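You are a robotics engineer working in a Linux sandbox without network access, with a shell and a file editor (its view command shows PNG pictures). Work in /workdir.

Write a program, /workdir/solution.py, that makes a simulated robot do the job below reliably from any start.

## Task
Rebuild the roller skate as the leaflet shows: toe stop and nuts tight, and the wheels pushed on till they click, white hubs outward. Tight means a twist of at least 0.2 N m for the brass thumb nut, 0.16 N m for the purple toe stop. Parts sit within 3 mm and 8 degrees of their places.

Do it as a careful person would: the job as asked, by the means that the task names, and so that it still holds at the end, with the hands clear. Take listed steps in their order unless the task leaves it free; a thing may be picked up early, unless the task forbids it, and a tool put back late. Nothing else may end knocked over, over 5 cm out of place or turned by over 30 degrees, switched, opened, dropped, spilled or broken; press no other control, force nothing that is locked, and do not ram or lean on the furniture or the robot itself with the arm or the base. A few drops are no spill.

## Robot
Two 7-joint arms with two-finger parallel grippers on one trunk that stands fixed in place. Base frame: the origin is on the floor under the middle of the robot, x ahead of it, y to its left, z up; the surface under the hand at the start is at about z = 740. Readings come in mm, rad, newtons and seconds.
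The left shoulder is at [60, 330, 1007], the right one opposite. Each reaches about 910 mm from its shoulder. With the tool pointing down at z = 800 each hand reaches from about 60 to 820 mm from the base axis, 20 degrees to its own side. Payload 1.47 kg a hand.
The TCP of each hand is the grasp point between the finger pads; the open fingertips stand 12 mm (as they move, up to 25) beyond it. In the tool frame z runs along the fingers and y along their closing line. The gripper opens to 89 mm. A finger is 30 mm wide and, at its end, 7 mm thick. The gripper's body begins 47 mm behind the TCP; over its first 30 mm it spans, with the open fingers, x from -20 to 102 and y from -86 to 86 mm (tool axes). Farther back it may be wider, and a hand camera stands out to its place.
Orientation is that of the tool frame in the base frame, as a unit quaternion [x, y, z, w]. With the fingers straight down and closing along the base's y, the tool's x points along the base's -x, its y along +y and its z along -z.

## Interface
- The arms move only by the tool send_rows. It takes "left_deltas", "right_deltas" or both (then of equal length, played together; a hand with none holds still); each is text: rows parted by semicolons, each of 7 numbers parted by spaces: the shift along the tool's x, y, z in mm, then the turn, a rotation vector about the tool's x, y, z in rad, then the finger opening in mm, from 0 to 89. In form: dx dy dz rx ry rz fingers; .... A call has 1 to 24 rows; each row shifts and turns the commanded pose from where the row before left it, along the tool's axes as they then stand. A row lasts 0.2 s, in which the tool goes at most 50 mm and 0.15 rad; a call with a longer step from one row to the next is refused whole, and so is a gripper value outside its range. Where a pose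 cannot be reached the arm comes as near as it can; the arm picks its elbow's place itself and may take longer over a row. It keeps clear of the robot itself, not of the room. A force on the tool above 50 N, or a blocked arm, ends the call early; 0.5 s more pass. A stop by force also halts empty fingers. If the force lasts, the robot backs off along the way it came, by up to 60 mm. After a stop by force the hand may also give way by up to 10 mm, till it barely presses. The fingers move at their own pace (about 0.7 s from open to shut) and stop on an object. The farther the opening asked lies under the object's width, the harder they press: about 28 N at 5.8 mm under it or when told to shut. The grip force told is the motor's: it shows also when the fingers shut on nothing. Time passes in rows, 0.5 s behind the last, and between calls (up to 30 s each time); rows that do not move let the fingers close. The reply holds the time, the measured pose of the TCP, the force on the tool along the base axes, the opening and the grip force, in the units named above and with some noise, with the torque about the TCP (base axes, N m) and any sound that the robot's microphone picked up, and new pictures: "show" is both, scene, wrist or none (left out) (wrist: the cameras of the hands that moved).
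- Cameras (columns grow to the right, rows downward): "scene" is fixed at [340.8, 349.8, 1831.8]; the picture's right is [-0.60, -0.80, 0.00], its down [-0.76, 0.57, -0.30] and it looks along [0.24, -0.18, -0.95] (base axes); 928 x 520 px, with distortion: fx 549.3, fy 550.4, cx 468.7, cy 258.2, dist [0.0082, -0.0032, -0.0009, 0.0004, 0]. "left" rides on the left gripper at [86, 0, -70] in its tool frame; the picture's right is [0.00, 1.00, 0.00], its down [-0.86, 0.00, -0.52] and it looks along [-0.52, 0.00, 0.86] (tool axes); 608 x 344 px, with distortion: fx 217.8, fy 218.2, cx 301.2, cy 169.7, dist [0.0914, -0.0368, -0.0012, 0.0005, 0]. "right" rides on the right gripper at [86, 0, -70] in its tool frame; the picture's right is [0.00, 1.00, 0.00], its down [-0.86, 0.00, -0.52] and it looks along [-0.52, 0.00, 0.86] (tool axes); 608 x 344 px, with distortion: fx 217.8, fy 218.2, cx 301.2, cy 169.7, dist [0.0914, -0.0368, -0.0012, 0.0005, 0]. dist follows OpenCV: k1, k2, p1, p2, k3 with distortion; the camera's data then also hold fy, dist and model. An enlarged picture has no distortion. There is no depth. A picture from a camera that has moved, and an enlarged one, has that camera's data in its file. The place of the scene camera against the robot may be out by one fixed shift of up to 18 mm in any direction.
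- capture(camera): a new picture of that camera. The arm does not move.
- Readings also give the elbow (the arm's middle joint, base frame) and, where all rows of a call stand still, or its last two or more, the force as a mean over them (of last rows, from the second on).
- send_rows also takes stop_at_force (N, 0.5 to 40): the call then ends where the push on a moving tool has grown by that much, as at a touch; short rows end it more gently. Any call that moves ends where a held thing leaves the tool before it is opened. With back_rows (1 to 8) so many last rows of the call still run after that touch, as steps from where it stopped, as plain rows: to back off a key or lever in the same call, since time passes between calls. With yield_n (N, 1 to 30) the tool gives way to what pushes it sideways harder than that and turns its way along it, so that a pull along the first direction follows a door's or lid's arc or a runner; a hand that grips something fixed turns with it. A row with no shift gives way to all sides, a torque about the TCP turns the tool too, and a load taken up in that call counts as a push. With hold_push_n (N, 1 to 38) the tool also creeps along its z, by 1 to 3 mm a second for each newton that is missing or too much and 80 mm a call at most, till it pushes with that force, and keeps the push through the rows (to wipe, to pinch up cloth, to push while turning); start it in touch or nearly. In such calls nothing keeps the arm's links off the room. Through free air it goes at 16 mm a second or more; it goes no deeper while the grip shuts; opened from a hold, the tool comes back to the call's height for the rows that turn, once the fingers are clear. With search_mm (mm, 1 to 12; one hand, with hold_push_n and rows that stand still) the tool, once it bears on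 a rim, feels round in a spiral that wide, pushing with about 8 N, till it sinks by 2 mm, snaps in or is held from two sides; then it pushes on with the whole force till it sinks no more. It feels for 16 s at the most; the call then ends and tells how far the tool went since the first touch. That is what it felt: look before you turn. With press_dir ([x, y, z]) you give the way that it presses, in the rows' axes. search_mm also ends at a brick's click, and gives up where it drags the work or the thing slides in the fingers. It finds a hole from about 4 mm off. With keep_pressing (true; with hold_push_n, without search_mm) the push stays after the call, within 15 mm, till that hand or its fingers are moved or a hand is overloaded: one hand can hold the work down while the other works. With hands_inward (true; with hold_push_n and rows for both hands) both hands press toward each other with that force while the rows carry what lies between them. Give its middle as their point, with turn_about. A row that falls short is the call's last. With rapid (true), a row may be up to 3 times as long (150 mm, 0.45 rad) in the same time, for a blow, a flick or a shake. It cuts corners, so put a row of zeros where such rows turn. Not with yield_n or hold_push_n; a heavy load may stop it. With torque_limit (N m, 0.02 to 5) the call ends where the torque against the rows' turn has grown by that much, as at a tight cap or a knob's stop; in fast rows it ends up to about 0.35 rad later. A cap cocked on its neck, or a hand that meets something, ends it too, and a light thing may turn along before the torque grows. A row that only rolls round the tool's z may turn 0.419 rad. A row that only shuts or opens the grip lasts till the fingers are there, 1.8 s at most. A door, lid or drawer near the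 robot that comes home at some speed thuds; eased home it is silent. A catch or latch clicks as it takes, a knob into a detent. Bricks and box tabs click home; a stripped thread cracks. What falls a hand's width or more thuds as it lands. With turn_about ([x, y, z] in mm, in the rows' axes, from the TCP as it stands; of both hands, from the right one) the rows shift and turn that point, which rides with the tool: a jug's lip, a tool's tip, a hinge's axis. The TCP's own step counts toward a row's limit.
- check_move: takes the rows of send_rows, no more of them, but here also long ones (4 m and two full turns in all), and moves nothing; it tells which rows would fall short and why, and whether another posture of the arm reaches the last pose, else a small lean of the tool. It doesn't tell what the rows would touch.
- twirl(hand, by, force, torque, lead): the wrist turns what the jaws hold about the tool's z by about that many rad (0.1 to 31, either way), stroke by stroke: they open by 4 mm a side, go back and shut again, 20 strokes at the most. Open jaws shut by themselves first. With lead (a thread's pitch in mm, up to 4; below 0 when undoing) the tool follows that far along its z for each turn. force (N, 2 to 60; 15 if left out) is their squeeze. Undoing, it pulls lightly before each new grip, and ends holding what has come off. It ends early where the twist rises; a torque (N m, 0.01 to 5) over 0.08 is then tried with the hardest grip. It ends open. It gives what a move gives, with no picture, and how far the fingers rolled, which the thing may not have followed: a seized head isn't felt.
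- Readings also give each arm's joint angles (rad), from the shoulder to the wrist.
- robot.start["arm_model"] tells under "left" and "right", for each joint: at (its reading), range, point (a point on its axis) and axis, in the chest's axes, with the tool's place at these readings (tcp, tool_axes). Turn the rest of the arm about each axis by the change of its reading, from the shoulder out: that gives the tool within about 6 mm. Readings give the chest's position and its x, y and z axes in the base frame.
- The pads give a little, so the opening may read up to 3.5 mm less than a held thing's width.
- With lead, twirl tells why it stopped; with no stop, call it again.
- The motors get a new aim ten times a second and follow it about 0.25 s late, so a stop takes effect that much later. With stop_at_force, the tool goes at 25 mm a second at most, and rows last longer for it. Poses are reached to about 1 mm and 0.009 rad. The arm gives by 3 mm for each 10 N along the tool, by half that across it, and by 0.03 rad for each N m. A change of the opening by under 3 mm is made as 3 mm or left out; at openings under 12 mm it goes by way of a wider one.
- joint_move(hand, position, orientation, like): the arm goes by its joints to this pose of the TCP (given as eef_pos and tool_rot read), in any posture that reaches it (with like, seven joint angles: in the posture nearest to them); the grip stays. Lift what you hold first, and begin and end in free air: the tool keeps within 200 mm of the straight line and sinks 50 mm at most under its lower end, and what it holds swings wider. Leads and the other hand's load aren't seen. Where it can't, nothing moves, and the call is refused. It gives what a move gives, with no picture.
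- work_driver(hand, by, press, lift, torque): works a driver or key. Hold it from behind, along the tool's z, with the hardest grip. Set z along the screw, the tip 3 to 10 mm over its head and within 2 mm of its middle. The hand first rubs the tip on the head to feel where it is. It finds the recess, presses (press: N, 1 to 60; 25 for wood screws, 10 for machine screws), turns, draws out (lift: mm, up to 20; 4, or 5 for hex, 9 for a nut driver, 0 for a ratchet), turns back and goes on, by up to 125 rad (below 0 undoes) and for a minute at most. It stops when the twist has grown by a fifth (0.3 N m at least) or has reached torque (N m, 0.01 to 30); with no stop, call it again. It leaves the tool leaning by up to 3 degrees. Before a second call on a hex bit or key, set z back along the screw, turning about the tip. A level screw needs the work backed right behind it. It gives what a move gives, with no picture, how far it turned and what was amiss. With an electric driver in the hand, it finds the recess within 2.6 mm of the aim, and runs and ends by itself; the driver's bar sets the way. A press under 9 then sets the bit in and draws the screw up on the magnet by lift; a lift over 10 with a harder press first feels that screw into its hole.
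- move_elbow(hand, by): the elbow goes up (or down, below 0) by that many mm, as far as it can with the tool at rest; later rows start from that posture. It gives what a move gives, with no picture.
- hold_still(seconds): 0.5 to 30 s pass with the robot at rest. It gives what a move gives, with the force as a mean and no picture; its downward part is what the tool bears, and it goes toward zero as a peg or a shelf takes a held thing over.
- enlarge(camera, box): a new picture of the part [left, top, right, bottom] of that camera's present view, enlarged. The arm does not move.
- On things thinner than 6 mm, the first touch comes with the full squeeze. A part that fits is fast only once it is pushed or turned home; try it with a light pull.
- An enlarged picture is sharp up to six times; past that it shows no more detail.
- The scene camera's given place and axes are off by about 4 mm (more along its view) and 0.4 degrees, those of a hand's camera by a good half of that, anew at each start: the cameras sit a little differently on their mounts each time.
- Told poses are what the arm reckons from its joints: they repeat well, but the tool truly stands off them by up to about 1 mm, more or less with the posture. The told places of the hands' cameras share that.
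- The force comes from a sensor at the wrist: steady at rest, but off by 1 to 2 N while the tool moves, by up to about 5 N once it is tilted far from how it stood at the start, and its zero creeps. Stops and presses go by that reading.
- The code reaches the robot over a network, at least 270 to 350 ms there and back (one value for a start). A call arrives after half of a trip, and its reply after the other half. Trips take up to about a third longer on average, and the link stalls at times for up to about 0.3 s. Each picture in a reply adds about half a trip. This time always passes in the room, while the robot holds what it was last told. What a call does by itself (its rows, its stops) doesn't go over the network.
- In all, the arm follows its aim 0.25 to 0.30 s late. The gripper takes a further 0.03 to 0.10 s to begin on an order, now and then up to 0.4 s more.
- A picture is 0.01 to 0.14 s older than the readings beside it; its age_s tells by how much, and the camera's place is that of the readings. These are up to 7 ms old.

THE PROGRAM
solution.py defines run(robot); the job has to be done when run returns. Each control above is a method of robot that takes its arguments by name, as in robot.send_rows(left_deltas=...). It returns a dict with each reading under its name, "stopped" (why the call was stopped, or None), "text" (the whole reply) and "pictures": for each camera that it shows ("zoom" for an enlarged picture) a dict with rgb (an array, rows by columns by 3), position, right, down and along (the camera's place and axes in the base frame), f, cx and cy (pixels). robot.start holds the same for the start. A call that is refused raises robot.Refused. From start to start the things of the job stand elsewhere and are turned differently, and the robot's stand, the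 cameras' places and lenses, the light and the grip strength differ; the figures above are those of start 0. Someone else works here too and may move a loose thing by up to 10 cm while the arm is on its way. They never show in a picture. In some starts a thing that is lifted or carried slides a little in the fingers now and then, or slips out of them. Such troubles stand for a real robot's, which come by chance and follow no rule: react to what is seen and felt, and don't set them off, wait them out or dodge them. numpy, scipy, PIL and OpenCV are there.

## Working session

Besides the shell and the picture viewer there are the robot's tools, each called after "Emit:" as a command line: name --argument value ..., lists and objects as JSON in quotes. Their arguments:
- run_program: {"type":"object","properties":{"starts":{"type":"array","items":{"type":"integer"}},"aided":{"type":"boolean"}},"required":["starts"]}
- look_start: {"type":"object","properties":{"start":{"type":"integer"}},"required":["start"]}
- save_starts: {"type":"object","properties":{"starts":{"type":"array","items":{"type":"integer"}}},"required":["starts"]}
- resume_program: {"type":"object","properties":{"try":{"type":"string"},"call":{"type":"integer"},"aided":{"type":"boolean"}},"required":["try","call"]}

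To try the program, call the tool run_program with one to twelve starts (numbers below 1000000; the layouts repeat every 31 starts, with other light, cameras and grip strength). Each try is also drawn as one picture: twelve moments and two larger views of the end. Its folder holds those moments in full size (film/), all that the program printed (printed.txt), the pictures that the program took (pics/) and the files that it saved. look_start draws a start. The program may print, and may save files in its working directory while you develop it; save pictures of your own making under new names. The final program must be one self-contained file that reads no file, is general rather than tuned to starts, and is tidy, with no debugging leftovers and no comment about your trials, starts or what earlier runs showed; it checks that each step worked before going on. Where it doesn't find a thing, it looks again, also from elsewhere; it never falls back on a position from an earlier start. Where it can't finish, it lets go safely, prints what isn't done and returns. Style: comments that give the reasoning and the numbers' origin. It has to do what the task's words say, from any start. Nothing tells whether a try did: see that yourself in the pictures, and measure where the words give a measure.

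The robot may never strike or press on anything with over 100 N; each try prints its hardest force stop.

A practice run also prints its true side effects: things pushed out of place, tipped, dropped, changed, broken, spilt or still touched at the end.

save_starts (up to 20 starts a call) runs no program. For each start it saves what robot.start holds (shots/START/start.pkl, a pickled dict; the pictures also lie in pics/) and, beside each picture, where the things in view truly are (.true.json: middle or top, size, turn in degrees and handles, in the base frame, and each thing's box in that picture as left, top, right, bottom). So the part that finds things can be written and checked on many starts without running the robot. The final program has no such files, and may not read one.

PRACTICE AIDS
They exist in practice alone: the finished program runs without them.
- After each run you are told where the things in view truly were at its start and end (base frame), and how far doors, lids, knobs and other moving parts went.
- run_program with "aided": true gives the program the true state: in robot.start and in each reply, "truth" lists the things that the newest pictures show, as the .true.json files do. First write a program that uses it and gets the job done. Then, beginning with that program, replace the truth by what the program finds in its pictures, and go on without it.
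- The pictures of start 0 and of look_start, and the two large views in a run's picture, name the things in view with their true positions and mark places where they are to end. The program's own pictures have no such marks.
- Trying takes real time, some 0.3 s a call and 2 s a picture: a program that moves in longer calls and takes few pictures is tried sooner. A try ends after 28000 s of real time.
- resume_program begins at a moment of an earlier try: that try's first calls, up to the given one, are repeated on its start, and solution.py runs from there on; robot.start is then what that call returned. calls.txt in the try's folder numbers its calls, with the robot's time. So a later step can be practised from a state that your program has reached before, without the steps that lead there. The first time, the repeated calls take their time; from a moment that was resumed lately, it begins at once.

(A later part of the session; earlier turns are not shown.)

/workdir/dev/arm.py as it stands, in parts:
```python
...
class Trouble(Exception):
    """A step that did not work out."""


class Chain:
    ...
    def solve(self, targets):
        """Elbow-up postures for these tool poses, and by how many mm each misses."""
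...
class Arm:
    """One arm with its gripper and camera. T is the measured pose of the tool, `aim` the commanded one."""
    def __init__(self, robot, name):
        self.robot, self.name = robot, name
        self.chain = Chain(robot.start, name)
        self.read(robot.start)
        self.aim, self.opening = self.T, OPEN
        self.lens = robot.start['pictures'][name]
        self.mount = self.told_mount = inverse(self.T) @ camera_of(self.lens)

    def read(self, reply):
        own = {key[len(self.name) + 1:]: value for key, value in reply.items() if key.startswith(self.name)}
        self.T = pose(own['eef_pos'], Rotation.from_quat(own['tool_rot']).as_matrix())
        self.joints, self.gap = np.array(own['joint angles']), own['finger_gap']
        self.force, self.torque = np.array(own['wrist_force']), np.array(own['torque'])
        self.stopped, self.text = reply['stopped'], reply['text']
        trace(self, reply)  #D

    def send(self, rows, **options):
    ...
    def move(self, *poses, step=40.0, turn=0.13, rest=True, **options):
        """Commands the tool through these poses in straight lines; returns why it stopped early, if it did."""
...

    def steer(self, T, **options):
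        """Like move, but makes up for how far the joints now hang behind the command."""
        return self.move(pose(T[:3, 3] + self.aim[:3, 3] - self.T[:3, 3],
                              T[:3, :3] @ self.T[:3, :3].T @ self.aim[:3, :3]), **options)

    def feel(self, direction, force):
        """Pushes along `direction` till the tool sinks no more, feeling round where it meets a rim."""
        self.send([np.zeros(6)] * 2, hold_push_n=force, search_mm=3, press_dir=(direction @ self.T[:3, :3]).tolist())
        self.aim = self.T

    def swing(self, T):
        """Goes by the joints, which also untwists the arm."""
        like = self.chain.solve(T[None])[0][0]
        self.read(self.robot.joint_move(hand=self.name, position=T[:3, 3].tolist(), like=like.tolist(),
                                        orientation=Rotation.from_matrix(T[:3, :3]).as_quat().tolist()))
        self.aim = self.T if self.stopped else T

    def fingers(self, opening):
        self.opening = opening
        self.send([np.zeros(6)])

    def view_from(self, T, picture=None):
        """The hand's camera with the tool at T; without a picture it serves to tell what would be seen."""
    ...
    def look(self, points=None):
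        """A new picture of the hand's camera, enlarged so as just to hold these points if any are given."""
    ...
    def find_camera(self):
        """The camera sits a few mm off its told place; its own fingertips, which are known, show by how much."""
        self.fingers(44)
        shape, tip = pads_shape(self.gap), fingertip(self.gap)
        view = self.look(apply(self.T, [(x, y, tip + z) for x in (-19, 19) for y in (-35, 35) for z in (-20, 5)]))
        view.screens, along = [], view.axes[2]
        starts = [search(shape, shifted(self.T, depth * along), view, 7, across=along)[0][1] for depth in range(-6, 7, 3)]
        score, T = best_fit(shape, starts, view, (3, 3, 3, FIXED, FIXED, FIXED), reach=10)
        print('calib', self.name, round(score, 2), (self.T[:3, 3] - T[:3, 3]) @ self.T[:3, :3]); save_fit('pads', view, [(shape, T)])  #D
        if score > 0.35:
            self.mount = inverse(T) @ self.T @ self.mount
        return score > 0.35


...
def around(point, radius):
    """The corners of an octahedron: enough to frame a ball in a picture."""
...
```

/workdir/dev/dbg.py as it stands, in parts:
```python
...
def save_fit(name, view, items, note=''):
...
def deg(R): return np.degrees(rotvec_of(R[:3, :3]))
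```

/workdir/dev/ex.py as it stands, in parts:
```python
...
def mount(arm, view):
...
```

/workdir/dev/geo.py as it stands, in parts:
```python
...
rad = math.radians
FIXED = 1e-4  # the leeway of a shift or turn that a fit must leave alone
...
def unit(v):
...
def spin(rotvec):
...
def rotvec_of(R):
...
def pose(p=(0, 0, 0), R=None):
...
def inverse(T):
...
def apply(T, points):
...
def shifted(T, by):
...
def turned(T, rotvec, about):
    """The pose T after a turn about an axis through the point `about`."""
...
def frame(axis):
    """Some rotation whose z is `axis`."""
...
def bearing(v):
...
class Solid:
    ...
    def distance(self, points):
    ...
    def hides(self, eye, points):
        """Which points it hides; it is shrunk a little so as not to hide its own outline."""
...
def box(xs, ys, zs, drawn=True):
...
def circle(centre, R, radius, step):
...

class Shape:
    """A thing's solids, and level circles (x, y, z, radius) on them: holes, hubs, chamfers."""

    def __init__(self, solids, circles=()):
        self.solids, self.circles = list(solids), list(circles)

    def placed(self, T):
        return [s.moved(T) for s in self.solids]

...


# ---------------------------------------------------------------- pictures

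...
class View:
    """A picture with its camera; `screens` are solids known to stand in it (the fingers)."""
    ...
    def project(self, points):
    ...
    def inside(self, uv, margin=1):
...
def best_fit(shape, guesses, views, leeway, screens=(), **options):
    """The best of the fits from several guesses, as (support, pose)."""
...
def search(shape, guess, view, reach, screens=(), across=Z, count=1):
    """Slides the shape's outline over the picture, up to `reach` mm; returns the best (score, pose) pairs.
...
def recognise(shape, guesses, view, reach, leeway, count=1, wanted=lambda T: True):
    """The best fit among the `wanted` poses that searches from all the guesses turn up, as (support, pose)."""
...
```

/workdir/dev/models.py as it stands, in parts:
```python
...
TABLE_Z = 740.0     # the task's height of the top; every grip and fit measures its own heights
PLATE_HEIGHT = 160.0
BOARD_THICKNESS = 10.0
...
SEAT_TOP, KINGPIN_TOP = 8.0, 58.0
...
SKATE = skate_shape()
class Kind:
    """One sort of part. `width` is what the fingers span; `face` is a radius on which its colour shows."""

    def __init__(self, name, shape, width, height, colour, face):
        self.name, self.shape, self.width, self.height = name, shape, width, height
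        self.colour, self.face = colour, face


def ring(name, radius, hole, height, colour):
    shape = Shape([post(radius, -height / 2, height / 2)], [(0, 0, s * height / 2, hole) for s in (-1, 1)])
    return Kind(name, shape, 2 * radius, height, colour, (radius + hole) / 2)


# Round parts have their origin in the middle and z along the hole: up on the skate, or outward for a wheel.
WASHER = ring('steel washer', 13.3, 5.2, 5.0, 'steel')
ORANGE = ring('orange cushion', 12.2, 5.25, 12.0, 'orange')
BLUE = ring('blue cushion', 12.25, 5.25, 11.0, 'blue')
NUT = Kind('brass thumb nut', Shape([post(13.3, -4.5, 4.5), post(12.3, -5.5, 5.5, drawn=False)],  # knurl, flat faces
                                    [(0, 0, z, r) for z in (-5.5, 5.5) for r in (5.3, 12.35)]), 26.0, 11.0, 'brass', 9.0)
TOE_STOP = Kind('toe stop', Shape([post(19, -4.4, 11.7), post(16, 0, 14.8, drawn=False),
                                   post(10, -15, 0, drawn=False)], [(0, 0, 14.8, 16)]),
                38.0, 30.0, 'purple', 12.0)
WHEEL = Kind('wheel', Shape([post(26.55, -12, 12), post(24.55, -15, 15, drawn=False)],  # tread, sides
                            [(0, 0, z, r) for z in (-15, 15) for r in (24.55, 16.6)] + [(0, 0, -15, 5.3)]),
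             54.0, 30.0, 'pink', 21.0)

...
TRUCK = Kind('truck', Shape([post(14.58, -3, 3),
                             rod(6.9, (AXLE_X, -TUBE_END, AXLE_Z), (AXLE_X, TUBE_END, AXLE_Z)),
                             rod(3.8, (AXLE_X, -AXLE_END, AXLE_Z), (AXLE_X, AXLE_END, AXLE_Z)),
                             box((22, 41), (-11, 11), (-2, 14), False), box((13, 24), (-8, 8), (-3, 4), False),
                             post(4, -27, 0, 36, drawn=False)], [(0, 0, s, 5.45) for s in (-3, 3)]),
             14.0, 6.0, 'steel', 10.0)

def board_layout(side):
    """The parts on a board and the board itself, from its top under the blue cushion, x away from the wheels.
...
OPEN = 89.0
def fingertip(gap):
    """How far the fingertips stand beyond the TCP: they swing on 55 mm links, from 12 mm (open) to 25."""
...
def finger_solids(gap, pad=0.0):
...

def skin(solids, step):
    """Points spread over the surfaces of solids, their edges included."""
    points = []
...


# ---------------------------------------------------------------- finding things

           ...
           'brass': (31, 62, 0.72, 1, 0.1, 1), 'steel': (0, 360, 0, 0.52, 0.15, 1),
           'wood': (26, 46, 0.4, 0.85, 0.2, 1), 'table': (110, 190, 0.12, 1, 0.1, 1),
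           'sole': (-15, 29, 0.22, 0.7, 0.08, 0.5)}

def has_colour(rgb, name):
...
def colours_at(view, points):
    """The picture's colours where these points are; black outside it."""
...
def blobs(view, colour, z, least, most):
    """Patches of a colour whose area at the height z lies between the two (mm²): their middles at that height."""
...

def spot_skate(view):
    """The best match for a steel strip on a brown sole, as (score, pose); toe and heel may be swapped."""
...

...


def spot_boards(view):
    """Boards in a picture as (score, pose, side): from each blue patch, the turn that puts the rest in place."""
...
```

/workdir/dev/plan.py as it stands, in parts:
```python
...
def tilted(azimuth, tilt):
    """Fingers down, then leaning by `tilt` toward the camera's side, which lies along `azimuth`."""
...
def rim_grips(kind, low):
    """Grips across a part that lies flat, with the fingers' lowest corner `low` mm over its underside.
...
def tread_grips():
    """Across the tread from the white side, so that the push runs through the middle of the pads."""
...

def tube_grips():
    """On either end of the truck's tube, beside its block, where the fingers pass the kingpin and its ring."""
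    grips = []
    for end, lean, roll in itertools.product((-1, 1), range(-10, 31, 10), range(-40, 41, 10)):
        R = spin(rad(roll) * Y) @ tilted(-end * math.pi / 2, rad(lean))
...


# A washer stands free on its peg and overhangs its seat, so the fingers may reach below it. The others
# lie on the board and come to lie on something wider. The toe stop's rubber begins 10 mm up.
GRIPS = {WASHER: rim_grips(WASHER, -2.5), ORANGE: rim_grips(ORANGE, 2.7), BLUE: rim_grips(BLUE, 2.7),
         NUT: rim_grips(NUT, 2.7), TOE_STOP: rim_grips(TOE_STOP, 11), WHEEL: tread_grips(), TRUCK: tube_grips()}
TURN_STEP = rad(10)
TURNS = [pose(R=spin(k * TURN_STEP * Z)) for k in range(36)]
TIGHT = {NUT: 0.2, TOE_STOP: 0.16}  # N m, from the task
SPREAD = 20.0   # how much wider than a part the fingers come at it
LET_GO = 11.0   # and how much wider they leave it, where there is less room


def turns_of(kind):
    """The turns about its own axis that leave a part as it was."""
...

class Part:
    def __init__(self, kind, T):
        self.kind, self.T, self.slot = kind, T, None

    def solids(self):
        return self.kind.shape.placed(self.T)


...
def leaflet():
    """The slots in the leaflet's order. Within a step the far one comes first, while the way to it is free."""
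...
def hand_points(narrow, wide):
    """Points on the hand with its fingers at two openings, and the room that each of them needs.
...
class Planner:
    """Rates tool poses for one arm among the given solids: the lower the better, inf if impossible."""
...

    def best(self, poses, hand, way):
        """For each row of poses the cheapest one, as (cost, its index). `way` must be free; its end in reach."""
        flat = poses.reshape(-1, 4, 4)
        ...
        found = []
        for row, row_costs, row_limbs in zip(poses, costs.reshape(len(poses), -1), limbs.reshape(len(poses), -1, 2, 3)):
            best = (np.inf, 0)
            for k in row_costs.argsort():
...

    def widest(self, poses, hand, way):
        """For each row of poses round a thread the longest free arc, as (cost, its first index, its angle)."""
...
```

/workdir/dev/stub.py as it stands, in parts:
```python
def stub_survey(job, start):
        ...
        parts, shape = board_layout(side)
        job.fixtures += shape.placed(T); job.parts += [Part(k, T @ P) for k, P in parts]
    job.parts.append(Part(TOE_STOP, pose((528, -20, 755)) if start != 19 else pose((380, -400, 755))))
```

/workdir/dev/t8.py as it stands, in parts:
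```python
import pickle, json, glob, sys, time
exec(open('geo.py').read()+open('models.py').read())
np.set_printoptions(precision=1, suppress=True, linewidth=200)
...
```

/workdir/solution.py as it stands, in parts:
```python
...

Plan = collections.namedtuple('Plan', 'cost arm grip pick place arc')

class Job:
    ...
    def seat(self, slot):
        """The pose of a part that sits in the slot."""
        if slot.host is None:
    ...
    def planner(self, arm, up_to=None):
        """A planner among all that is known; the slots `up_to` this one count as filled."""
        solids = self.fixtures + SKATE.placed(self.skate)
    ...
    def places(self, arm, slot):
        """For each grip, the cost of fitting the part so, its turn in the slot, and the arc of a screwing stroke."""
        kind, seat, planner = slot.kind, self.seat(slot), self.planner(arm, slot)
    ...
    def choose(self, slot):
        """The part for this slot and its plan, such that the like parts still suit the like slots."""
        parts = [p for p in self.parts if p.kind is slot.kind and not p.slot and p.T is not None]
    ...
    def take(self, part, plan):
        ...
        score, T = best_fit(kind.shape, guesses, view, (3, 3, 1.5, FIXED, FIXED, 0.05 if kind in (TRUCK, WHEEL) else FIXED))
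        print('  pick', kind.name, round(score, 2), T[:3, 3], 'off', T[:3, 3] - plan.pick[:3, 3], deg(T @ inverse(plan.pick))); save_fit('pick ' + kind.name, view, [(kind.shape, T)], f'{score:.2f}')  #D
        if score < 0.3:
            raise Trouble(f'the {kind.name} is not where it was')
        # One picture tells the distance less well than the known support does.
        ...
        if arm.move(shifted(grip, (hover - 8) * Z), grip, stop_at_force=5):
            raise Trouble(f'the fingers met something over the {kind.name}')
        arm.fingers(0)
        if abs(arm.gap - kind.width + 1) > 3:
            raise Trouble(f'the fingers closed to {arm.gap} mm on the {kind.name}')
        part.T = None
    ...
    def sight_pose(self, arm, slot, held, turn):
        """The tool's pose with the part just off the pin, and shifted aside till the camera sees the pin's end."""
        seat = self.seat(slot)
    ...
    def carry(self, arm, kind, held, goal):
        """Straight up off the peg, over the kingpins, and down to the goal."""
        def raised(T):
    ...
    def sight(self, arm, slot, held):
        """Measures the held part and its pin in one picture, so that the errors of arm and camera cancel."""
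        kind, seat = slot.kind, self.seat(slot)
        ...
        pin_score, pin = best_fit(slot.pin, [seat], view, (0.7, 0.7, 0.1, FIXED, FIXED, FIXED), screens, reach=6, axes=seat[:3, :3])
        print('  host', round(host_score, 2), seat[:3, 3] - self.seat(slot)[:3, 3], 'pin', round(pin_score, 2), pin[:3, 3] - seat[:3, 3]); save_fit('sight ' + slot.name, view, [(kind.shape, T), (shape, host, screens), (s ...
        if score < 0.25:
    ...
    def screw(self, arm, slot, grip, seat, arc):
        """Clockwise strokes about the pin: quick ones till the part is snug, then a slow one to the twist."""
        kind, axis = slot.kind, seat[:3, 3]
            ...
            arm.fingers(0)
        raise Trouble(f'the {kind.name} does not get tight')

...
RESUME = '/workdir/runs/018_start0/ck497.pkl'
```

```bash
cd /workdir/dev; python3 - <<'E'
s=open('models.py').read()
a=s.index("def spot_skate(view)"); b=s.index("def spot_boards(view)")
s=s[:a]+s[b:]
s=s.replace("""           'wood': (26, 46, 0.4, 0.85, 0.2, 1), 'table': (110, 190, 0.12, 1, 0.1, 1),
           'sole': (-15, 29, 0.22, 0.7, 0.08, 0.5)}""","""           'wood': (26, 46, 0.4, 0.85, 0.2, 1)}""")
s=s.replace('''    """One sort of part. `width` is what the fingers span; `face` is a radius on which its colour shows."""

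    def __init__(self, name, shape, width, height, colour, face):
        self.name, self.shape, self.width, self.height = name, shape, width, height
        self.colour, self.face = colour, face
''','''    """One sort of part. `width` is what the fingers span; `face` is a radius on which its colour shows.

    `ups` are the directions in its own frame that can point up as it lies about, the handiest first.
    """

    def __init__(self, name, shape, width, height, colour, face, ups=(Z, X)):
        self.name, self.shape, self.width, self.height = name, shape, width, height
        self.colour, self.face, self.ups = colour, face, unit(ups)
        self.skin = skin(shape.solids, 6)

    def lying(self, up, at, yaw=0.0):
        """Its pose at rest on a level top at the point `at`."""
        return pose(at - (self.skin @ up).min() * Z, spin(yaw * Z) @ frame(up).T)
''')
# skin moves to geo
a=s.index("def skin(solids, step)"); b=s.index("# ---------------------------------------------------------------- finding things")
skin=s[a:b]; s=s[:a]+s[b:]
s=s.replace("38.0, 30.0, 'purple', 12.0)","38.0, 30.0, 'purple', 12.0, (Z, X, -Z))")
s=s.replace("54.0, 30.0, 'pink', 21.0)","54.0, 30.0, 'pink', 21.0, (X, Z, -Z))")
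s=s.replace("14.0, 6.0, 'steel', 10.0)","""14.0, 6.0, 'steel', 10.0,
             # off its stand it rests on pivot, ring and one axle end, or on its block, or upside down
             ((0.39, 0.43, 0.81), (0.39, -0.43, 0.81), -X, (0.38, 0, -0.92)))""")
s+='''

def shows_colour(view, kind, T):
    points = circle(T[:3, 3], frame(T[:3, 3] - view.eye), kind.face, 1)[0]
    return has_colour(colours_at(view, points), kind.colour).mean() > 0.3


def white_side_out(view, T):
    """A wheel's pose with z toward its white hub, if the camera sees enough of one side to tell."""
    side = math.copysign(1, (view.eye - T[:3, 3]) @ T[:3, 2])
    face = T[:3, 3] + side * WHEEL.height / 2 * T[:3, 2]
    if side * unit(view.eye - face) @ T[:3, 2] < 0.2:
        return T
    hub, tyre = (np.median(colours_at(view, circle(face, T[:3, :3], r, 1)[0]), 0) for r in (12, WHEEL.face))
    print('  hub', side, round(side * unit(view.eye - face) @ T[:3, 2], 2), hub, tyre)  #D
    is_white = hub[1] > 0.5 * tyre[0]  # a white hub is about as green as the pink beside it is red, a black one a fifth
    return T if is_white == (side > 0) else T @ pose(R=spin(math.pi * X))
'''
open('models.py','w').write(s)
g=open('geo.py').read()
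g=g.replace("class Shape:",skin+"class Shape:")
open('geo.py','w').write(g)

s=open('arm.py').read()
a=s.index("    def steer("); b=s.index("    def feel(")
s=s[:a]+s[b:]
s=s.replace('''    """A step that did not work out."""
''','''    """A step that did not work out, but may be tried again."""


class Defeat(Exception):
    """What ends the job."""
''')
s=s.replace("        self.read(robot.start)\n","        self.clicks = 0\n        self.read(robot.start)\n")
s=s.replace("        self.stopped, self.text = reply['stopped'], reply['text']\n","""        self.stopped = reply['stopped']
        self.clicks += any(text.startswith('heard') and ('snap' in text or 'click' in text)
                           for text in reply['text'].splitlines())
""")
s=s.replace('''        self.read(self.robot.joint_move(hand=self.name, position=T[:3, 3].tolist(), like=like.tolist(),
                                        orientation=Rotation.from_matrix(T[:3, :3]).as_quat().tolist()))
        self.aim = self.T if self.stopped else T
''','''        try:
            self.read(self.robot.joint_move(hand=self.name, position=T[:3, 3].tolist(), like=like.tolist(),
                                            orientation=Rotation.from_matrix(T[:3, :3]).as_quat().tolist()))
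            self.aim = self.T if self.stopped else T
        except self.robot.Refused as refusal:
            print('REFUSED', refusal)  #D
            self.move(T)  # both ends are high up, so the straight way is free too
''')
s=s.replace("best_fit(shape, starts, view, (3","best_fit(shape, starts, [view], (3")
open('arm.py','w').write(s)

s=open('plan.py').read()
s=s.replace('''# A washer stands free''','''def all_round_grips():
    """Across a round part, up to its middle, from every side: for one that has toppled."""
    return [(3.0, pose(-fingertip(30) * R[:, 2], R)) for tilt in range(-180, 180, 15) for R in [tilted(0, rad(tilt))]]


# A washer stands free''')
s=s.replace('''def tube_grips():''','''def tube_grips(leans, rolls):''').replace("itertools.product((-1, 1), range(-10, 31, 10), range(-40, 41, 10))","itertools.product((-1, 1), leans, rolls)")
s=s.replace('''         NUT: rim_grips(NUT, 2.7), TOE_STOP: rim_grips(TOE_STOP, 11), WHEEL: tread_grips(), TRUCK: tube_grips()}
''','''         NUT: rim_grips(NUT, 2.7), TOE_STOP: rim_grips(TOE_STOP, 11), WHEEL: tread_grips(),
         TRUCK: tube_grips(range(-10, 31, 10), range(-40, 41, 10))}
# For parts that have been moved or dropped.
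MORE_GRIPS = {kind: grips + all_round_grips() for kind, grips in GRIPS.items()}
MORE_GRIPS[WASHER] += rim_grips(WASHER, 1.2)
MORE_GRIPS[TRUCK] = tube_grips(range(-20, 41, 20), range(-180, 180, 15))
''')
s=s.replace("TIGHT = {NUT: 0.2, TOE_STOP: 0.16}  # N m, from the task\n","""Thread = collections.namedtuple('Thread', 'twist pitch length')  # the task's twist (N m); the rest as measured
THREADS = {NUT: Thread(0.2, 1.5, 8.7), TOE_STOP: Thread(0.16, 1.8, 7.3)}
""")
s=s.replace('''class Part:
    def __init__(self, kind, T):
        self.kind, self.T, self.slot = kind, T, None
''','''class Part:
    """T is None while the part is in a hand or missing; it is then looked for from `near` outward."""

    def __init__(self, kind, T):
        self.kind, self.T, self.near, self.home, self.slot = kind, T, T[:3, 3], T, None
''')
open('plan.py','w').write(s)
E
cat > job.py <<'E'


# ---------------------------------------------------------------- the bench

class Bench:
    """What stands where on the table, and how the arms get about over it."""

    def __init__(self, robot):
        self.robot = robot
        self.arms = [Arm(robot, 'left'), Arm(robot, 'right')]
        self.busy = None        # the arm that is over the work
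        self.skate = None       # its pose
        self.boards = []        # their poses
        self.fixtures = [box((-2000, 2000), (-2000, 2000), (0, TABLE_Z))]
        self.parts = []

    def over_pins(self):
        return self.skate[2, 3] + KINGPIN_TOP

    def high(self):
        """A height of the TCP from which a joint move, which may sink 50 mm, clears the kingpins."""
        return self.over_pins() + 85

    def rise(self, arm):
        """Straight up, and at the end a little inward, for reach."""
        up = self.high() - arm.aim[2, 3]
        if up > 3:
            inward = unit((arm.chain.shoulder - arm.aim[:3, 3]) * (1, 1, 0))
            first = shifted(arm.aim, max(up - 45, 0) * Z)
            arm.move(first, shifted(first, min(up, 45) * (Z + 0.6 * inward)), rest=False)

    def park(self, arm, aside=45):
        """Out of the other arm's way: as high as at the start, and some degrees to its own side of the skate."""
        azimuth = bearing(self.skate[:3, 3] - arm.chain.shoulder) + math.copysign(rad(aside), arm.chain.shoulder[1])
        at = arm.chain.shoulder + 420 * spin(azimuth * Z)[:, 0]
        arm.swing(pose((at[0], at[1], TABLE_Z + 370), tilted(azimuth, 0.5)))

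    def use(self, arm):
        """Lifts the arm that worked last, and parks it if it is the other one's turn."""
        if self.busy:
            self.rise(self.busy)
            if self.busy is not arm:
                self.park(self.busy)
        self.busy = arm

    def overlook(self, point):
        """Brings the nearer hand's camera high above the point, leaning so as to look past the fingers."""
        arm = min(self.arms, key=lambda a: np.linalg.norm(point - a.chain.shoulder))
        self.use(arm)
        way = (point - arm.chain.shoulder) * (1, 1, 0)
        R = tilted(bearing(way), 0.45)
        at = arm.chain.shoulder + unit(way) * min(np.linalg.norm(way), 700) - R @ arm.mount[:3, 3]
        arm.swing(pose((at[0], at[1], self.high()), R))
        if arm.opening < OPEN:
            arm.fingers(OPEN)
        return arm

    # ------------------------------------------------------------ finding the kit

    def survey(self):
        """Finds boards and toe stop roughly by their colours, then measures everything from close above."""
        views = [View(picture) for picture in self.robot.start['pictures'].values()]
        spots = [spot for view in views for spot in spot_boards(view)]
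        for aside in (45, 25, 60):  # the arms hide things, so all three cameras look again with the arms elsewhere
            self.skate = self.between(spots)
            for arm in self.arms:
                self.park(arm, aside)
            views += [View(self.robot.capture(camera=name)['pictures'][name]) for name in ('scene', 'left', 'right')]
            spots += [spot for view in views[-3:] for spot in spot_boards(view)]
            if {side for _, _, side in spots} == {-1, 1}:
                break
        for arm in self.arms:
            arm.find_camera()
        self.skate = self.between(spots)
        self.find_skate()
        for side in (1, -1):
            self.find_board([T for _, T, s in sorted(spots, key=lambda spot: -spot[0]) if s == side], side)
        purple = [p for view in views for p in blobs(view, 'purple', TABLE_Z + 20, 600, 2500)]
        toe_stop = Part(TOE_STOP, pose(min(purple, key=lambda p: np.linalg.norm(p - self.skate[:3, 3]),
                                           default=self.skate[:3, 3])))
        self.parts.append(toe_stop)
        self.hunt(toe_stop)

    def between(self, spots):
        """Where to look for the skate first: between the boards, or else a board's length beside the one."""
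        best = {side: T for _, T, side in sorted(spots, key=lambda spot: spot[0])}
        points = [apply(T, (0, -300 * side * (len(best) == 1), 0)) for side, T in best.items()]
        points = points or [arm.T[:3, 3] + 300 * X for arm in self.arms]
        return pose(np.r_[np.mean(points, 0)[:2], TABLE_Z + PLATE_HEIGHT])

    def find_skate(self):
        first = self.skate[:3, 3]
        across = np.cross(Z, unit(first * (1, 1, 0)))
        for aside in (0, 120, -120, 240, -240):
            point = first + aside * across
            arm = self.overlook(point)
            guesses = [pose(point, spin(yaw * Z)) for yaw in np.radians(np.arange(0, 360, 4))]
            _, T = recognise(SKATE, guesses, arm.look(), 140, (4, 4, 3, 0.002, 0.002, 0.05))
            views = [arm.look(around(apply(T, (x, 0, 25)), 75)) for x in (-65, 55)]
            score, T = best_fit(SKATE, [shifted(T, h * Z) for h in (-3, 0, 3)], views, (3, 3, 3, 0.002, 0.002, 0.02))
            print('skate', round(score, 2), T[:3, 3], deg(T)); [save_fit('skate', v, [(SKATE, T)], f'{score:.2f}') for v in views]  #D
            if score > 0.45:
                self.skate = T
                return
        raise Defeat('the skate is not to be seen')

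    def find_board(self, spots, side):
        """Fits a board with all that is on it; a part that is not where it should be shows when it is taken."""
        parts, board = board_layout(side)
        whole = Shape(board.solids + [s for kind, T in parts for s in kind.shape.placed(T)])
        for spot in spots[:4]:
            # From beyond the wheels the camera sees their hubs as well.
            arm = self.overlook(apply(spot, (-55, side * 60, 0)))
            view = arm.look(apply(spot, [(x, side * y, 0) for x in (-175, 65) for y in (-170, 180)]))
            guesses = [turned(spot, yaw * Z, spot[:3, 3]) for yaw in np.radians(np.arange(-10, 11, 1.5))]
            score, T = recognise(whole, guesses, view, 40, (4, 4, 0.3, FIXED, FIXED, 0.03))
            print('board', side, round(score, 2), T[:3, 3], deg(T)); save_fit('board', view, [(whole, T)], f'{score:.2f}')  #D
            if score > 0.35:
                self.boards.append(T)
                self.fixtures += board.placed(T)
                self.parts += [Part(kind, white_side_out(view, T @ P) if kind is WHEEL else T @ P) for kind, P in parts]
                return
        raise Defeat('a board of parts is not to be seen')

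    def hunt(self, part):
        """Finds a loose part however it lies: round where it was last, then all over the table."""
        part.T = None
        near = np.r_[part.near[:2], TABLE_Z + BOARD_THICKNESS]
        # A look covers 300 mm and more, so that these overlap and see behind the skate for each other.
        grid = [apply(self.skate, (x, y, -PLATE_HEIGHT + BOARD_THICKNESS)) for x in (-170, 30) for y in range(-450, 451, 180)]
        for point in [near] + sorted(grid, key=lambda p: np.linalg.norm(p - near)):
            arm = self.overlook(point)
            view = arm.look(around(point, 150))
            part.T = self.pick_out(arm, view, part.kind, point)
            if part.T is not None:
                part.near = part.T[:3, 3]
                return
        raise Defeat(f'a {part.kind.name} is not to be found')

    def pick_out(self, arm, view, kind, point):
        """The pose of a stray part of this kind in the picture, borne out by a second look from aside; or None."""
        def stray(T):
            return (view.inside(view.project(T[:3, 3]), 10) and shows_colour(view, kind, T) and
                    all(np.linalg.norm(p.T[:2, 3] - T[:2, 3]) > 15 for p in self.parts if p.T is not None and not p.slot))
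        yaws = np.radians(np.arange(0, 360, 6 if kind is TRUCK else 15))
        guesses = [kind.lying(up, point, yaw) for up in kind.ups for yaw in (yaws if abs(up[2]) < 1 else [0])]
        score, T = recognise(kind.shape, guesses, view, 220, (3, 3, 3, 0.1, 0.1, 0.1), 8 if kind is not TRUCK else 2, stray)
        print('  stray', kind.name, round(score, 2), T is not None and (T[:3, 3], T[:3, 2])); save_fit('stray ' + kind.name, view, [(kind.shape, T)] if score else [], f'{score:.2f}')  #D
        if score < 0.3:
            return None
        # Step aside along the part's hole if that lies level, which shows a wheel's hub; never away from the shoulder.
        inward = (arm.chain.shoulder - arm.T[:3, 3]) * (1, 1, 0)
        aside = unit(T[:3, 2] * (1, 1, 0) if abs(T[2, 2]) < 0.5 else np.cross(Z, inward))
        frame_points = around(T[:3, 3], 25 + np.linalg.norm(kind.skin, axis=1).max())
        views = [arm.look(frame_points)]
        arm.move(shifted(arm.aim, (T[:3, 3] - view.eye) * (1, 1, 0) + math.copysign(150, aside @ inward) * aside + 0.1 * inward))
        views.append(arm.look(frame_points))
        along = (T[:3, 3] - view.eye) / (T[2, 3] - view.eye[2])
        guesses = [shifted(T, h * along) for h in range(-15, 21, 5)]
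        score, T = best_fit(kind.shape, guesses, views, (3, 3, 5, 0.2, 0.2, 0.2), reach=12)
        # Most likely it lies level on the table or a board, whose heights are known better than two looks tell.
        up = max(np.r_[kind.ups, [unit(T[2, :3] * (1, 1, 0))][:kind is not TRUCK]], key=lambda up: up @ T[2, :3])
        level = turned(T, np.cross(T[:3, :3] @ up, Z), T[:3, 3])
        over = apply(level, kind.skin)[:, 2].min() - TABLE_Z - np.array([0, BOARD_THICKNESS])
        level = shifted(level, -min(over, key=abs) * along)
        level_score, level = best_fit(kind.shape, [level], views, (3, 3, FIXED, FIXED, FIXED, 0.1))
        print('  two looks', round(score, 2), T[:3, 3], T[:3, 2], 'level', round(level_score, 2), level[:3, 3], level[:3, 2]); [save_fit('stray2 ' + kind.name, v, [(kind.shape, T)], f'{score:.2f}') for v in views]  #D
        if level_score > score - 0.06:
            score, T = level_score, level
        if score < 0.35:
            return None
        return white_side_out(views[1], T) if kind is WHEEL else upright(kind, T)


def upright(kind, T):
    """Washers, cushions and nuts are alike on both sides, so whichever is up counts as their top."""
    return T @ pose(R=spin(math.pi * X)) if len(kind.ups) == 2 and T[2, 2] < 0 else T


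# ---------------------------------------------------------------- the job

Plan = collections.namedtuple('Plan', 'cost arm grip pick place arc')


class Job(Bench):
    def __init__(self, robot):
        super().__init__(robot)
        self.slots = leaflet()
        self.holding = None     # the part in the busy hand, and its pose in the tool's frame
        self.failed = []        # the plans that went wrong for the present slot

    # ------------------------------------------------------------ planning

    def seat(self, slot):
        """The pose of a part that sits in the slot."""
        if slot.host is None:
            return self.skate @ slot.T
        return (slot.host.part.T if slot.host.part else self.seat(slot.host)) @ slot.T

    def planner(self, arm, up_to=None, without=None):
        """A planner among all that is known; the slots `up_to` this one count as filled."""
        solids = self.fixtures + SKATE.placed(self.skate)
        solids += [s for part in self.parts if part.T is not None and part is not without for s in part.solids()]
        for slot in self.slots[:self.slots.index(up_to) + 1] if up_to else ():
            solids += [] if slot.part else slot.kind.shape.placed(self.seat(slot))
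        return Planner(arm, solids, self.skate[:3, 0])

    def picks(self, arm, part, grips):
        """For each grip, the cost of taking the part so and the part's pose that goes with it."""
        kind = part.kind
        stands = [part.T @ turn for turn in turns_of(kind)]
        poses = np.array([[T @ grip for T in stands] for _, grip in grips])
        way = [h * Z for h in np.linspace(0, self.over_pins() + 50 - part.T[2, 3], 7)]
        found = self.planner(arm).best(poses, hand_points(kind.width + 6, kind.width + SPREAD), way)
        return [(own + cost + 2 * sum(plan.arm is arm and plan.grip is grip for plan in self.failed), stands[k])
                for (own, grip), (cost, k) in zip(grips, found)]

    def places(self, arm, slot, grips):
        """For each grip, the cost of fitting the part so, its turn in the slot, and the arc of a screwing stroke."""
        kind, seat, planner = slot.kind, self.seat(slot), self.planner(arm, slot)
        turns = turns_of(kind)
        poses = np.array([[seat @ turn @ grip for turn in turns] for _, grip in grips])
        hand = hand_points(kind.width + 6, kind.width + LET_GO)
        if kind in THREADS:
            up = THREADS[kind].length * Z
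            return [(cost, turns[k], arc) for cost, k, arc in planner.widest(poses + pose(up) - np.eye(4), hand, [-up])]
        way = [h * seat[:3, 2] for h in np.linspace(0, slot.entry + 15, 3)]
        if kind is WHEEL:
            way += [way[-1] + h * Z for h in (30, 65)]
        return [(cost, turns[k], 0.0) for cost, k in planner.best(poses, hand, way)]

    def choose(self, slot, grips):
        """The part for this slot and its plan, such that the like parts still suit the like slots."""
        parts = [p for p in self.parts if p.kind is slot.kind and not p.slot]
        slots = [s for s in self.slots if s.kind is slot.kind and not s.part]
        picks = {arm: [self.picks(arm, part, grips) for part in parts] for arm in self.arms}
        places = {arm: [self.places(arm, s, grips) for s in slots] for arm in self.arms}
        plans = [[min((Plan(pick[0] + place[0], arm, grip, pick[1], *place[1:]) for arm in self.arms
                       for (_, grip), pick, place in zip(grips, picks[arm][i], places[arm][j])),
                      key=lambda plan: plan.cost) for j in range(len(slots))] for i in range(len(parts))]
        costs = np.minimum([[plan.cost for plan in row] for row in plans], 1e3)
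        costs[:, 0] *= 1.01  # between equals the present slot gets the easier part
        i = linear_sum_assignment(costs.T)[1][0]
        return parts[i], plans[i][0]

    def rests(self, arm, part, grips):
        """For each grip, the cost of laying the part down in a free place and a handy way up, and its pose there."""
        kind, planner = part.kind, self.planner(arm, without=part)
        if kind is WHEEL:  # back onto a pair of rails, either way round
            rests = [(0, shifted(p.home @ pose(R=spin(flip * X)) @ turn, 2 * Z))
                     for p in self.parts if p.kind is WHEEL for flip in (0, math.pi) for turn in TURNS]
        else:  # on the free strip along a board's middle, from a little above
            rests = [(8 * rank + drop / 3, kind.lying(up, apply(board, (-48, y, drop)), yaw))
                     for rank, up in enumerate(kind.ups) for board in self.boards for y in (-70, 70) for drop in (2, 9)
                     for yaw in bearing(board[:3, 0]) + np.radians(np.arange(0, 360, 30))]
        rests = [(cost, T) for cost, T in rests if planner.room_for(apply(T, kind.skin)) > 1]
        if not rests:
            return [(np.inf, None)] * len(grips)
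        poses = np.array([[T @ grip for _, T in rests] for _, grip in grips])
        way = [h * Z for h in np.linspace(0, 200, 5)]
        found = planner.best(poses, hand_points(kind.width + 6, kind.width + LET_GO), way, [cost for cost, _ in rests])
        return [(cost, rests[k][1]) for cost, k in found]

    # ------------------------------------------------------------ taking and carrying

    def take(self, part, plan):
        """Looks at the part from close above, where it may have been moved from just now, and grips it."""
        arm, kind = plan.arm, part.kind
        self.use(arm)
        grip, outline = plan.pick @ plan.grip, apply(plan.pick, kind.skin)
        part.T = None
        arm.swing(shifted(grip, (self.high() - grip[2, 3]) * Z))
        arm.opening = kind.width + SPREAD
        # The fingers stop above the tallest part, a wheel on a board, and go on from there by feel.
        lowest = apply(grip, skin(finger_solids(kind.width), 30))[:, 2].min()
        arm.move(shifted(grip, (TABLE_Z + 78 - lowest) * Z))
        view = arm.look(np.concatenate([outline + 10 * d for d in (X, -X, Y, -Y)]))
        guesses = [T for _, T in search(kind.shape, plan.pick, view, 12, count=2)]
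        yaw = 0.05 if abs(plan.pick[2, 2]) < 0.9 or kind is TRUCK else FIXED
        score, T = best_fit(kind.shape, guesses, [view], (3, 3, 1.5, FIXED, FIXED, yaw))
        print('  pick', kind.name, round(score, 2), T is not None and (T[:3, 3], T[:3, 3] - plan.pick[:3, 3], deg(T @ inverse(plan.pick)))); save_fit('pick ' + kind.name, view, [(kind.shape, T)] if score else [], f'{score:.2f}')  #D
        if score < 0.3 or not shows_colour(view, kind, T):
            raise Trouble(f'the {kind.name} is not where it was')
        # One picture tells the distance less well than the known height does.
        T = shifted(T, (T[:3, 3] - view.eye) * (plan.pick[2, 3] - T[2, 3]) / (T[2, 3] - view.eye[2]))
        grip = T @ plan.grip
        if kind is WASHER and lowest > outline[:, 2].min():  # off its peg it is so low that the tips must brush the top
            grip = shifted(grip, -1.5 * Z)
        if arm.move(shifted(grip, (TABLE_Z + 68 - lowest) * Z), grip, stop_at_force=5) and arm.T[2, 3] > grip[2, 3] + 2:
            self.failed.append(plan)
            raise Trouble(f'the fingers met something over the {kind.name}')
        arm.fingers(0)
        if abs(arm.gap + 1 - kind.width) > 3:
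            self.failed.append(plan)
            arm.fingers(kind.width + SPREAD)
            raise Trouble(f'the fingers closed to {arm.gap} mm on the {kind.name}')
        self.holding = part, inverse(arm.T) @ T

    def check_hold(self):
        arm, (part, _) = self.busy, self.holding
        part.near = arm.T[:3, 3]
        if arm.gap < part.kind.width - 5:
            self.holding = None
            raise Trouble(f'the {part.kind.name} slipped out of the fingers')

    def carry(self, goal):
        """Straight up off the peg, over the kingpins, and down to the goal."""
        arm, (part, held) = self.busy, self.holding
        load = np.r_[apply(held, part.kind.skin), skin(finger_solids(part.kind.width), 30)]

        def raised(T):
            return shifted(T, max(self.over_pins() + 18 - apply(T, load)[:, 2].min(), 0) * Z)
        start, end = raised(arm.aim), raised(goal)
        # Half way it takes the turn of the joints' half way, so that the last joint never runs into its stop.
        half = arm.chain.forward((arm.joints + arm.chain.solve(end[None])[0]) / 2)[0][0]
        middle = raised(pose((start[:3, 3] + end[:3, 3]) / 2, half[:3, :3]))
        stopped = arm.move(shifted(arm.aim, 5 * Z), shifted(arm.aim, 18 * Z), start, middle, end, goal)
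        self.check_hold()
        if stopped:
            raise Trouble(f'the way with the {part.kind.name} ended early: {stopped}')

    def lay_down(self, rest):
        arm, (part, held) = self.busy, self.holding
        self.carry(shifted(rest, 25 * Z) @ inverse(held))
        arm.move(rest @ inverse(held), stop_at_force=4)
        arm.fingers(part.kind.width + LET_GO)
        self.holding, part.near = None, rest[:3, 3]

    def turn_over(self, part):
        """For a part that lies so that no grip suits its slot: lays it down again in a handier way."""
        grips = MORE_GRIPS[part.kind]
        plan = min((Plan(pick[0] + rest[0], arm, grip, pick[1], rest[1], 0.0) for arm in self.arms for (_, grip), pick, rest
                    in zip(grips, self.picks(arm, part, grips), self.rests(arm, part, grips))), key=lambda plan: plan.cost)
        if plan.cost == np.inf:
            raise Defeat(f'a {part.kind.name} lies where the fingers cannot get at it')
        print(f'== turn over {part.kind.name}: {plan.arm.name} cost {plan.cost:.2f} z {(plan.pick @ plan.grip)[:3, 2]} -> {(plan.place @ plan.grip)[:3, 2]} at {plan.place[:3, 3]}')  #D
        self.take(part, plan)
        self.lay_down(plan.place)

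    def empty_hand(self):
        """After a mishap: what the hand still holds goes back onto a board."""
        if self.holding:
            part, held = self.holding
            cost, rest = self.rests(self.busy, part, [(0, inverse(held))])[0]
            if cost == np.inf:
                raise Defeat(f'there is no place to put the {part.kind.name} down')
            self.lay_down(rest)

    # ------------------------------------------------------------ fitting

    def sight_pose(self, slot, turn):
        """The tool's pose with the part just off the pin, and shifted aside till the camera sees the pin's end."""
        seat, grip = self.seat(slot), inverse(self.holding[1])
        near = shifted(seat @ turn, (slot.entry + 12) * seat[:3, 2])
        rim = apply(seat, slot.pin_end + circle(np.zeros(3), np.eye(3), 7, 3)[0])
        forward = unit(np.cross((near @ grip)[:3, 1], seat[:3, 2]))
        for aside in range(0, 37, 3):
            for angle in (0, 0.5, -0.5, 1, -1, 1.57, -1.57, math.pi):
                T = shifted(near, aside * spin(angle * seat[:3, 2]) @ forward)
                view = self.busy.view_from(T @ grip)
                if not any(s.hides(view.eye, rim).any() for s in slot.kind.shape.placed(T) + view.screens):
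                    return T @ grip
        return near @ grip

    def sight(self, slot):
        """Measures the held part and its pin in one picture, so that the errors of arm and camera cancel."""
        arm, (part, held), kind, seat = self.busy, self.holding, slot.kind, self.seat(slot)
        shape, host = (TRUCK.shape, slot.host.part.T) if slot.host else (SKATE, self.skate)
        points = [apply(arm.T @ held, kind.skin) + 7 * d for d in (X, -X, Y, -Y)] + [around(apply(seat, slot.pin_end), 16)]
        view = arm.look(np.concatenate(points + [around(host[:3, 3], 18)] * (kind is WHEEL)))

        # Mostly the part sits as it was gripped. If it has slid, then between the pads and round their middle.
        guess, (_, closing, along) = arm.T @ held, arm.T[:3, :3].T
        guesses = [guess] + [T for _, T in search(kind.shape, guess, view, 8, across=view.axes[2])]
        score, T = best_fit(kind.shape, guesses, [view], (1.5, 1.5, 0.15, 0.004, 0.004, 0.004), axes=view.axes.T)
        pads = arm.T[:3, 3] + (fingertip(arm.gap) - 8) * along
        guesses += [G for tilt in (-0.2, -0.1, 0, 0.1, 0.2) for sag in (0, 6) for _, G in search(
            kind.shape, shifted(turned(guess, tilt * closing, pads), -sag * Z), view, 10, across=view.axes[2])]
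        slid = best_fit(kind.shape, guesses, [view], (4, 0.5, 4, 0.03, 0.15, 0.03), axes=arm.T[:3, :3], reach=14)
        print('  held', round(score, 2), (inverse(guess) @ T)[:3, 3], deg(inverse(guess) @ T), 'slid', round(slid[0], 2), (inverse(guess) @ slid[1])[:3, 3], deg(inverse(guess) @ slid[1]))  #D
        if slid[0] > score + 0.06:
            score, T = slid
        if score < 0.25:
            save_fit('unseen ' + slot.name, view, [(kind.shape, T)])  #D
            raise Trouble(f'the {kind.name} is not to be made out in the hand')
        self.holding = part, inverse(arm.T) @ T

        screens = kind.shape.placed(T) + [s for p in self.parts if p.slot not in (None, slot.host) for s in p.solids()]
        guesses = [host] + [G for _, G in search(shape, host, view, 4, screens)]
        host_score, host = best_fit(shape, guesses, [view], (2, 2, 1.5, 0.002, 0.002, 0.01), screens)
        seat = host @ slot.T
        pin_score, pin = best_fit(slot.pin, [seat], [view], (0.7, 0.7, 0.1, FIXED, FIXED, FIXED), screens,
                                  reach=6, axes=seat[:3, :3])
        print('  host', round(host_score, 2), seat[:3, 3] - self.seat(slot)[:3, 3], 'pin', round(pin_score, 2), pin[:3, 3] - seat[:3, 3]); save_fit('sight ' + slot.name, view, [(kind.shape, T), (shape, host, screens), (slot.pin, pin, screens)], f'{score:.2f} {host_score:.2f} {pin_score:.2f}')  #D
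        return pin if pin_score > 0.3 else seat

    def slide_on(self, slot, turn):
        """Slides the held part along its pin till it bears on its seat or thread; returns the seat as sighted."""
        arm = self.busy
        self.carry(self.sight_pose(slot, turn))
        for _ in range(3):
            seat = self.sight(slot) @ turn
            held, out = self.holding[1], seat[:3, 2]
            arm.move(*[shifted(seat, (slot.entry + h) * out) @ inverse(held) for h in (9, 3)], step=8)
            self.check_hold()
            arm.feel(-out, 6)
            self.check_hold()
            short = (inverse(seat) @ arm.T @ held)[2, 3]
            print('  felt', (inverse(seat) @ arm.T @ held)[:3, 3])  #D
            # A thread begins at the pin's end. Heights are measured to about 1.5 mm; a wheel clicks in the last 2.
            if short < (slot.entry + 1.5 if slot.kind in THREADS else 4 if slot.kind is WHEEL else 2.5):
                return seat
            arm.move(shifted(arm.aim, (slot.entry + 12 - short) * out), self.sight_pose(slot, turn), step=8)
            self.check_hold()
        raise Trouble(f'the {slot.kind.name} does not go onto its pin')

    def screw(self, slot, plan, seat):
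        """Clockwise strokes about the pin: quick ones till the part is snug, then a slow one to the twist."""
        arm, kind, axis, grip = plan.arm, slot.kind, seat[:3, 3], inverse(self.holding[1])
        tight, pitch, height = THREADS[kind]

        def stroke(first, last, turn, press, **options):
            angles = np.linspace(first, last, math.ceil(abs(last - first) / turn) + 1)[1:]
            # The hand follows the thread down, but keeps the fingertips off what lies under the part.
            heights = np.maximum(height - pitch * np.maximum(angles - first, 0) / (2 * math.pi), 1.2) - press
            return arm.move(*[shifted(turned(seat, -a * Z, axis), h * Z) @ grip for a, h in zip(angles, heights)],
                            turn=turn + 0.01, **options)

        def twist():
            return arm.torque[2] + np.cross(arm.T[:3, 3] - axis, arm.force)[2] / 1000
        # It aims well over the task's twist, as the reading is rough; lower again if the pads slip before that.
        aim, snug, unloaded = tight + 0.11, False, 0.0
        for k in range(math.ceil((height / pitch + 3) * 2 * math.pi / plan.arc) + 4):
            if snug:
                stopped = stroke(0, min(plan.arc, 1.2), 0.05, 0.5, torque_limit=max(aim - (twist() - unloaded), 0.1))
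            else:
                stopped = stroke(0, plan.arc, 0.13 if height > pitch else 0.08, 1.0, torque_limit=0.14)
            turn = (inverse(seat) @ arm.T @ inverse(grip))[:3, :3] @ spin(plan.arc / 2 * Z)
            angle = plan.arc / 2 - rotvec_of(turn)[2]
            print('  stroke', k, 'snug' if snug else '', round(aim, 2), round(height, 2), bool(stopped), round(math.degrees(angle)), (inverse(seat) @ arm.T @ inverse(grip))[:3, 3], 'F', arm.force, 'twist', round(twist() - unloaded, 3), arm.gap)  #D
            if snug and stopped and 'torque' in stopped:
                return
            aim = max(aim - 0.03 * snug, tight + 0.04)
            snug, height, grip = bool(stopped), height - pitch * angle / (2 * math.pi), plan.grip
            arm.fingers(kind.width + LET_GO)
            stroke(angle, 0, 0.28, 0, rapid=True)
            unloaded = twist()
            arm.fingers(0)
            self.check_hold()
        self.let_go(slot, seat)
        raise Defeat(f'the {kind.name} does not get tight')

    def push_home(self, slot, seat):
        """Pushes the wheel harder step by step till it clicks, giving way to what pushes back sideways."""
        arm, out = self.busy, seat[:3, 2]
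        start, clicks = arm.T[:3, 3], arm.clicks
        for _ in range(20):
            push = arm.force @ out
            print('  push', (inverse(seat) @ arm.T @ self.holding[1])[:3, 3], arm.force @ seat[:3, :3], (arm.aim - arm.T)[:3, 3] @ seat[:3, :3])  #D
            if (arm.clicks > clicks and not PROBE) or push > 43 or (start - arm.T[:3, 3]) @ out > 7:
                break
            # The arm gives at least 0.3 mm a newton, so a step stays under the robot's own stop at 50 N.
            arm.move(shifted(arm.aim, -min(4, 0.3 * (48 - push)) * out + 0.3 * (arm.force - push * out)))
        arm.move(arm.T)
        return arm.clicks > clicks

    def let_go(self, slot, seat):
        arm = self.busy
        arm.fingers(slot.kind.width + LET_GO)
        self.holding = None
        arm.move(shifted(arm.aim, (35 if slot.kind is WHEEL else 30) * seat[:3, 2]), step=11)

    def check_seated(self, slot, part, seat):
        """Sees in a picture that the part sits in its place."""
        kind = slot.kind
        view = self.busy.look(np.concatenate([apply(seat, kind.skin) + 5 * d for d in (X, -X, Y, -Y)]))
        screens = [s for p in self.parts if p.slot for s in p.solids()] + SKATE.placed(self.skate)
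        guesses = [seat] + [T for _, T in search(kind.shape, seat, view, 5, screens)]
        score, T = best_fit(kind.shape, guesses, [view], (2, 2, 2, 0.03, 0.03, 0.03), screens)
        print('  seated', round(score, 2), (inverse(seat) @ T)[:3, 3], deg(inverse(seat) @ T)); save_fit('seated ' + slot.name, view, [(kind.shape, T, screens)], f'{score:.2f}')  #D
        if score < 0.2:
            raise Trouble(f'the {kind.name} is not on its pin')
        part.T, part.slot, slot.part = T if kind is TRUCK else seat, slot, part

    def attempt(self, slot):
        for part in self.parts:
            if part.T is None:
                self.hunt(part)
        part, plan = self.choose(slot, GRIPS[slot.kind])
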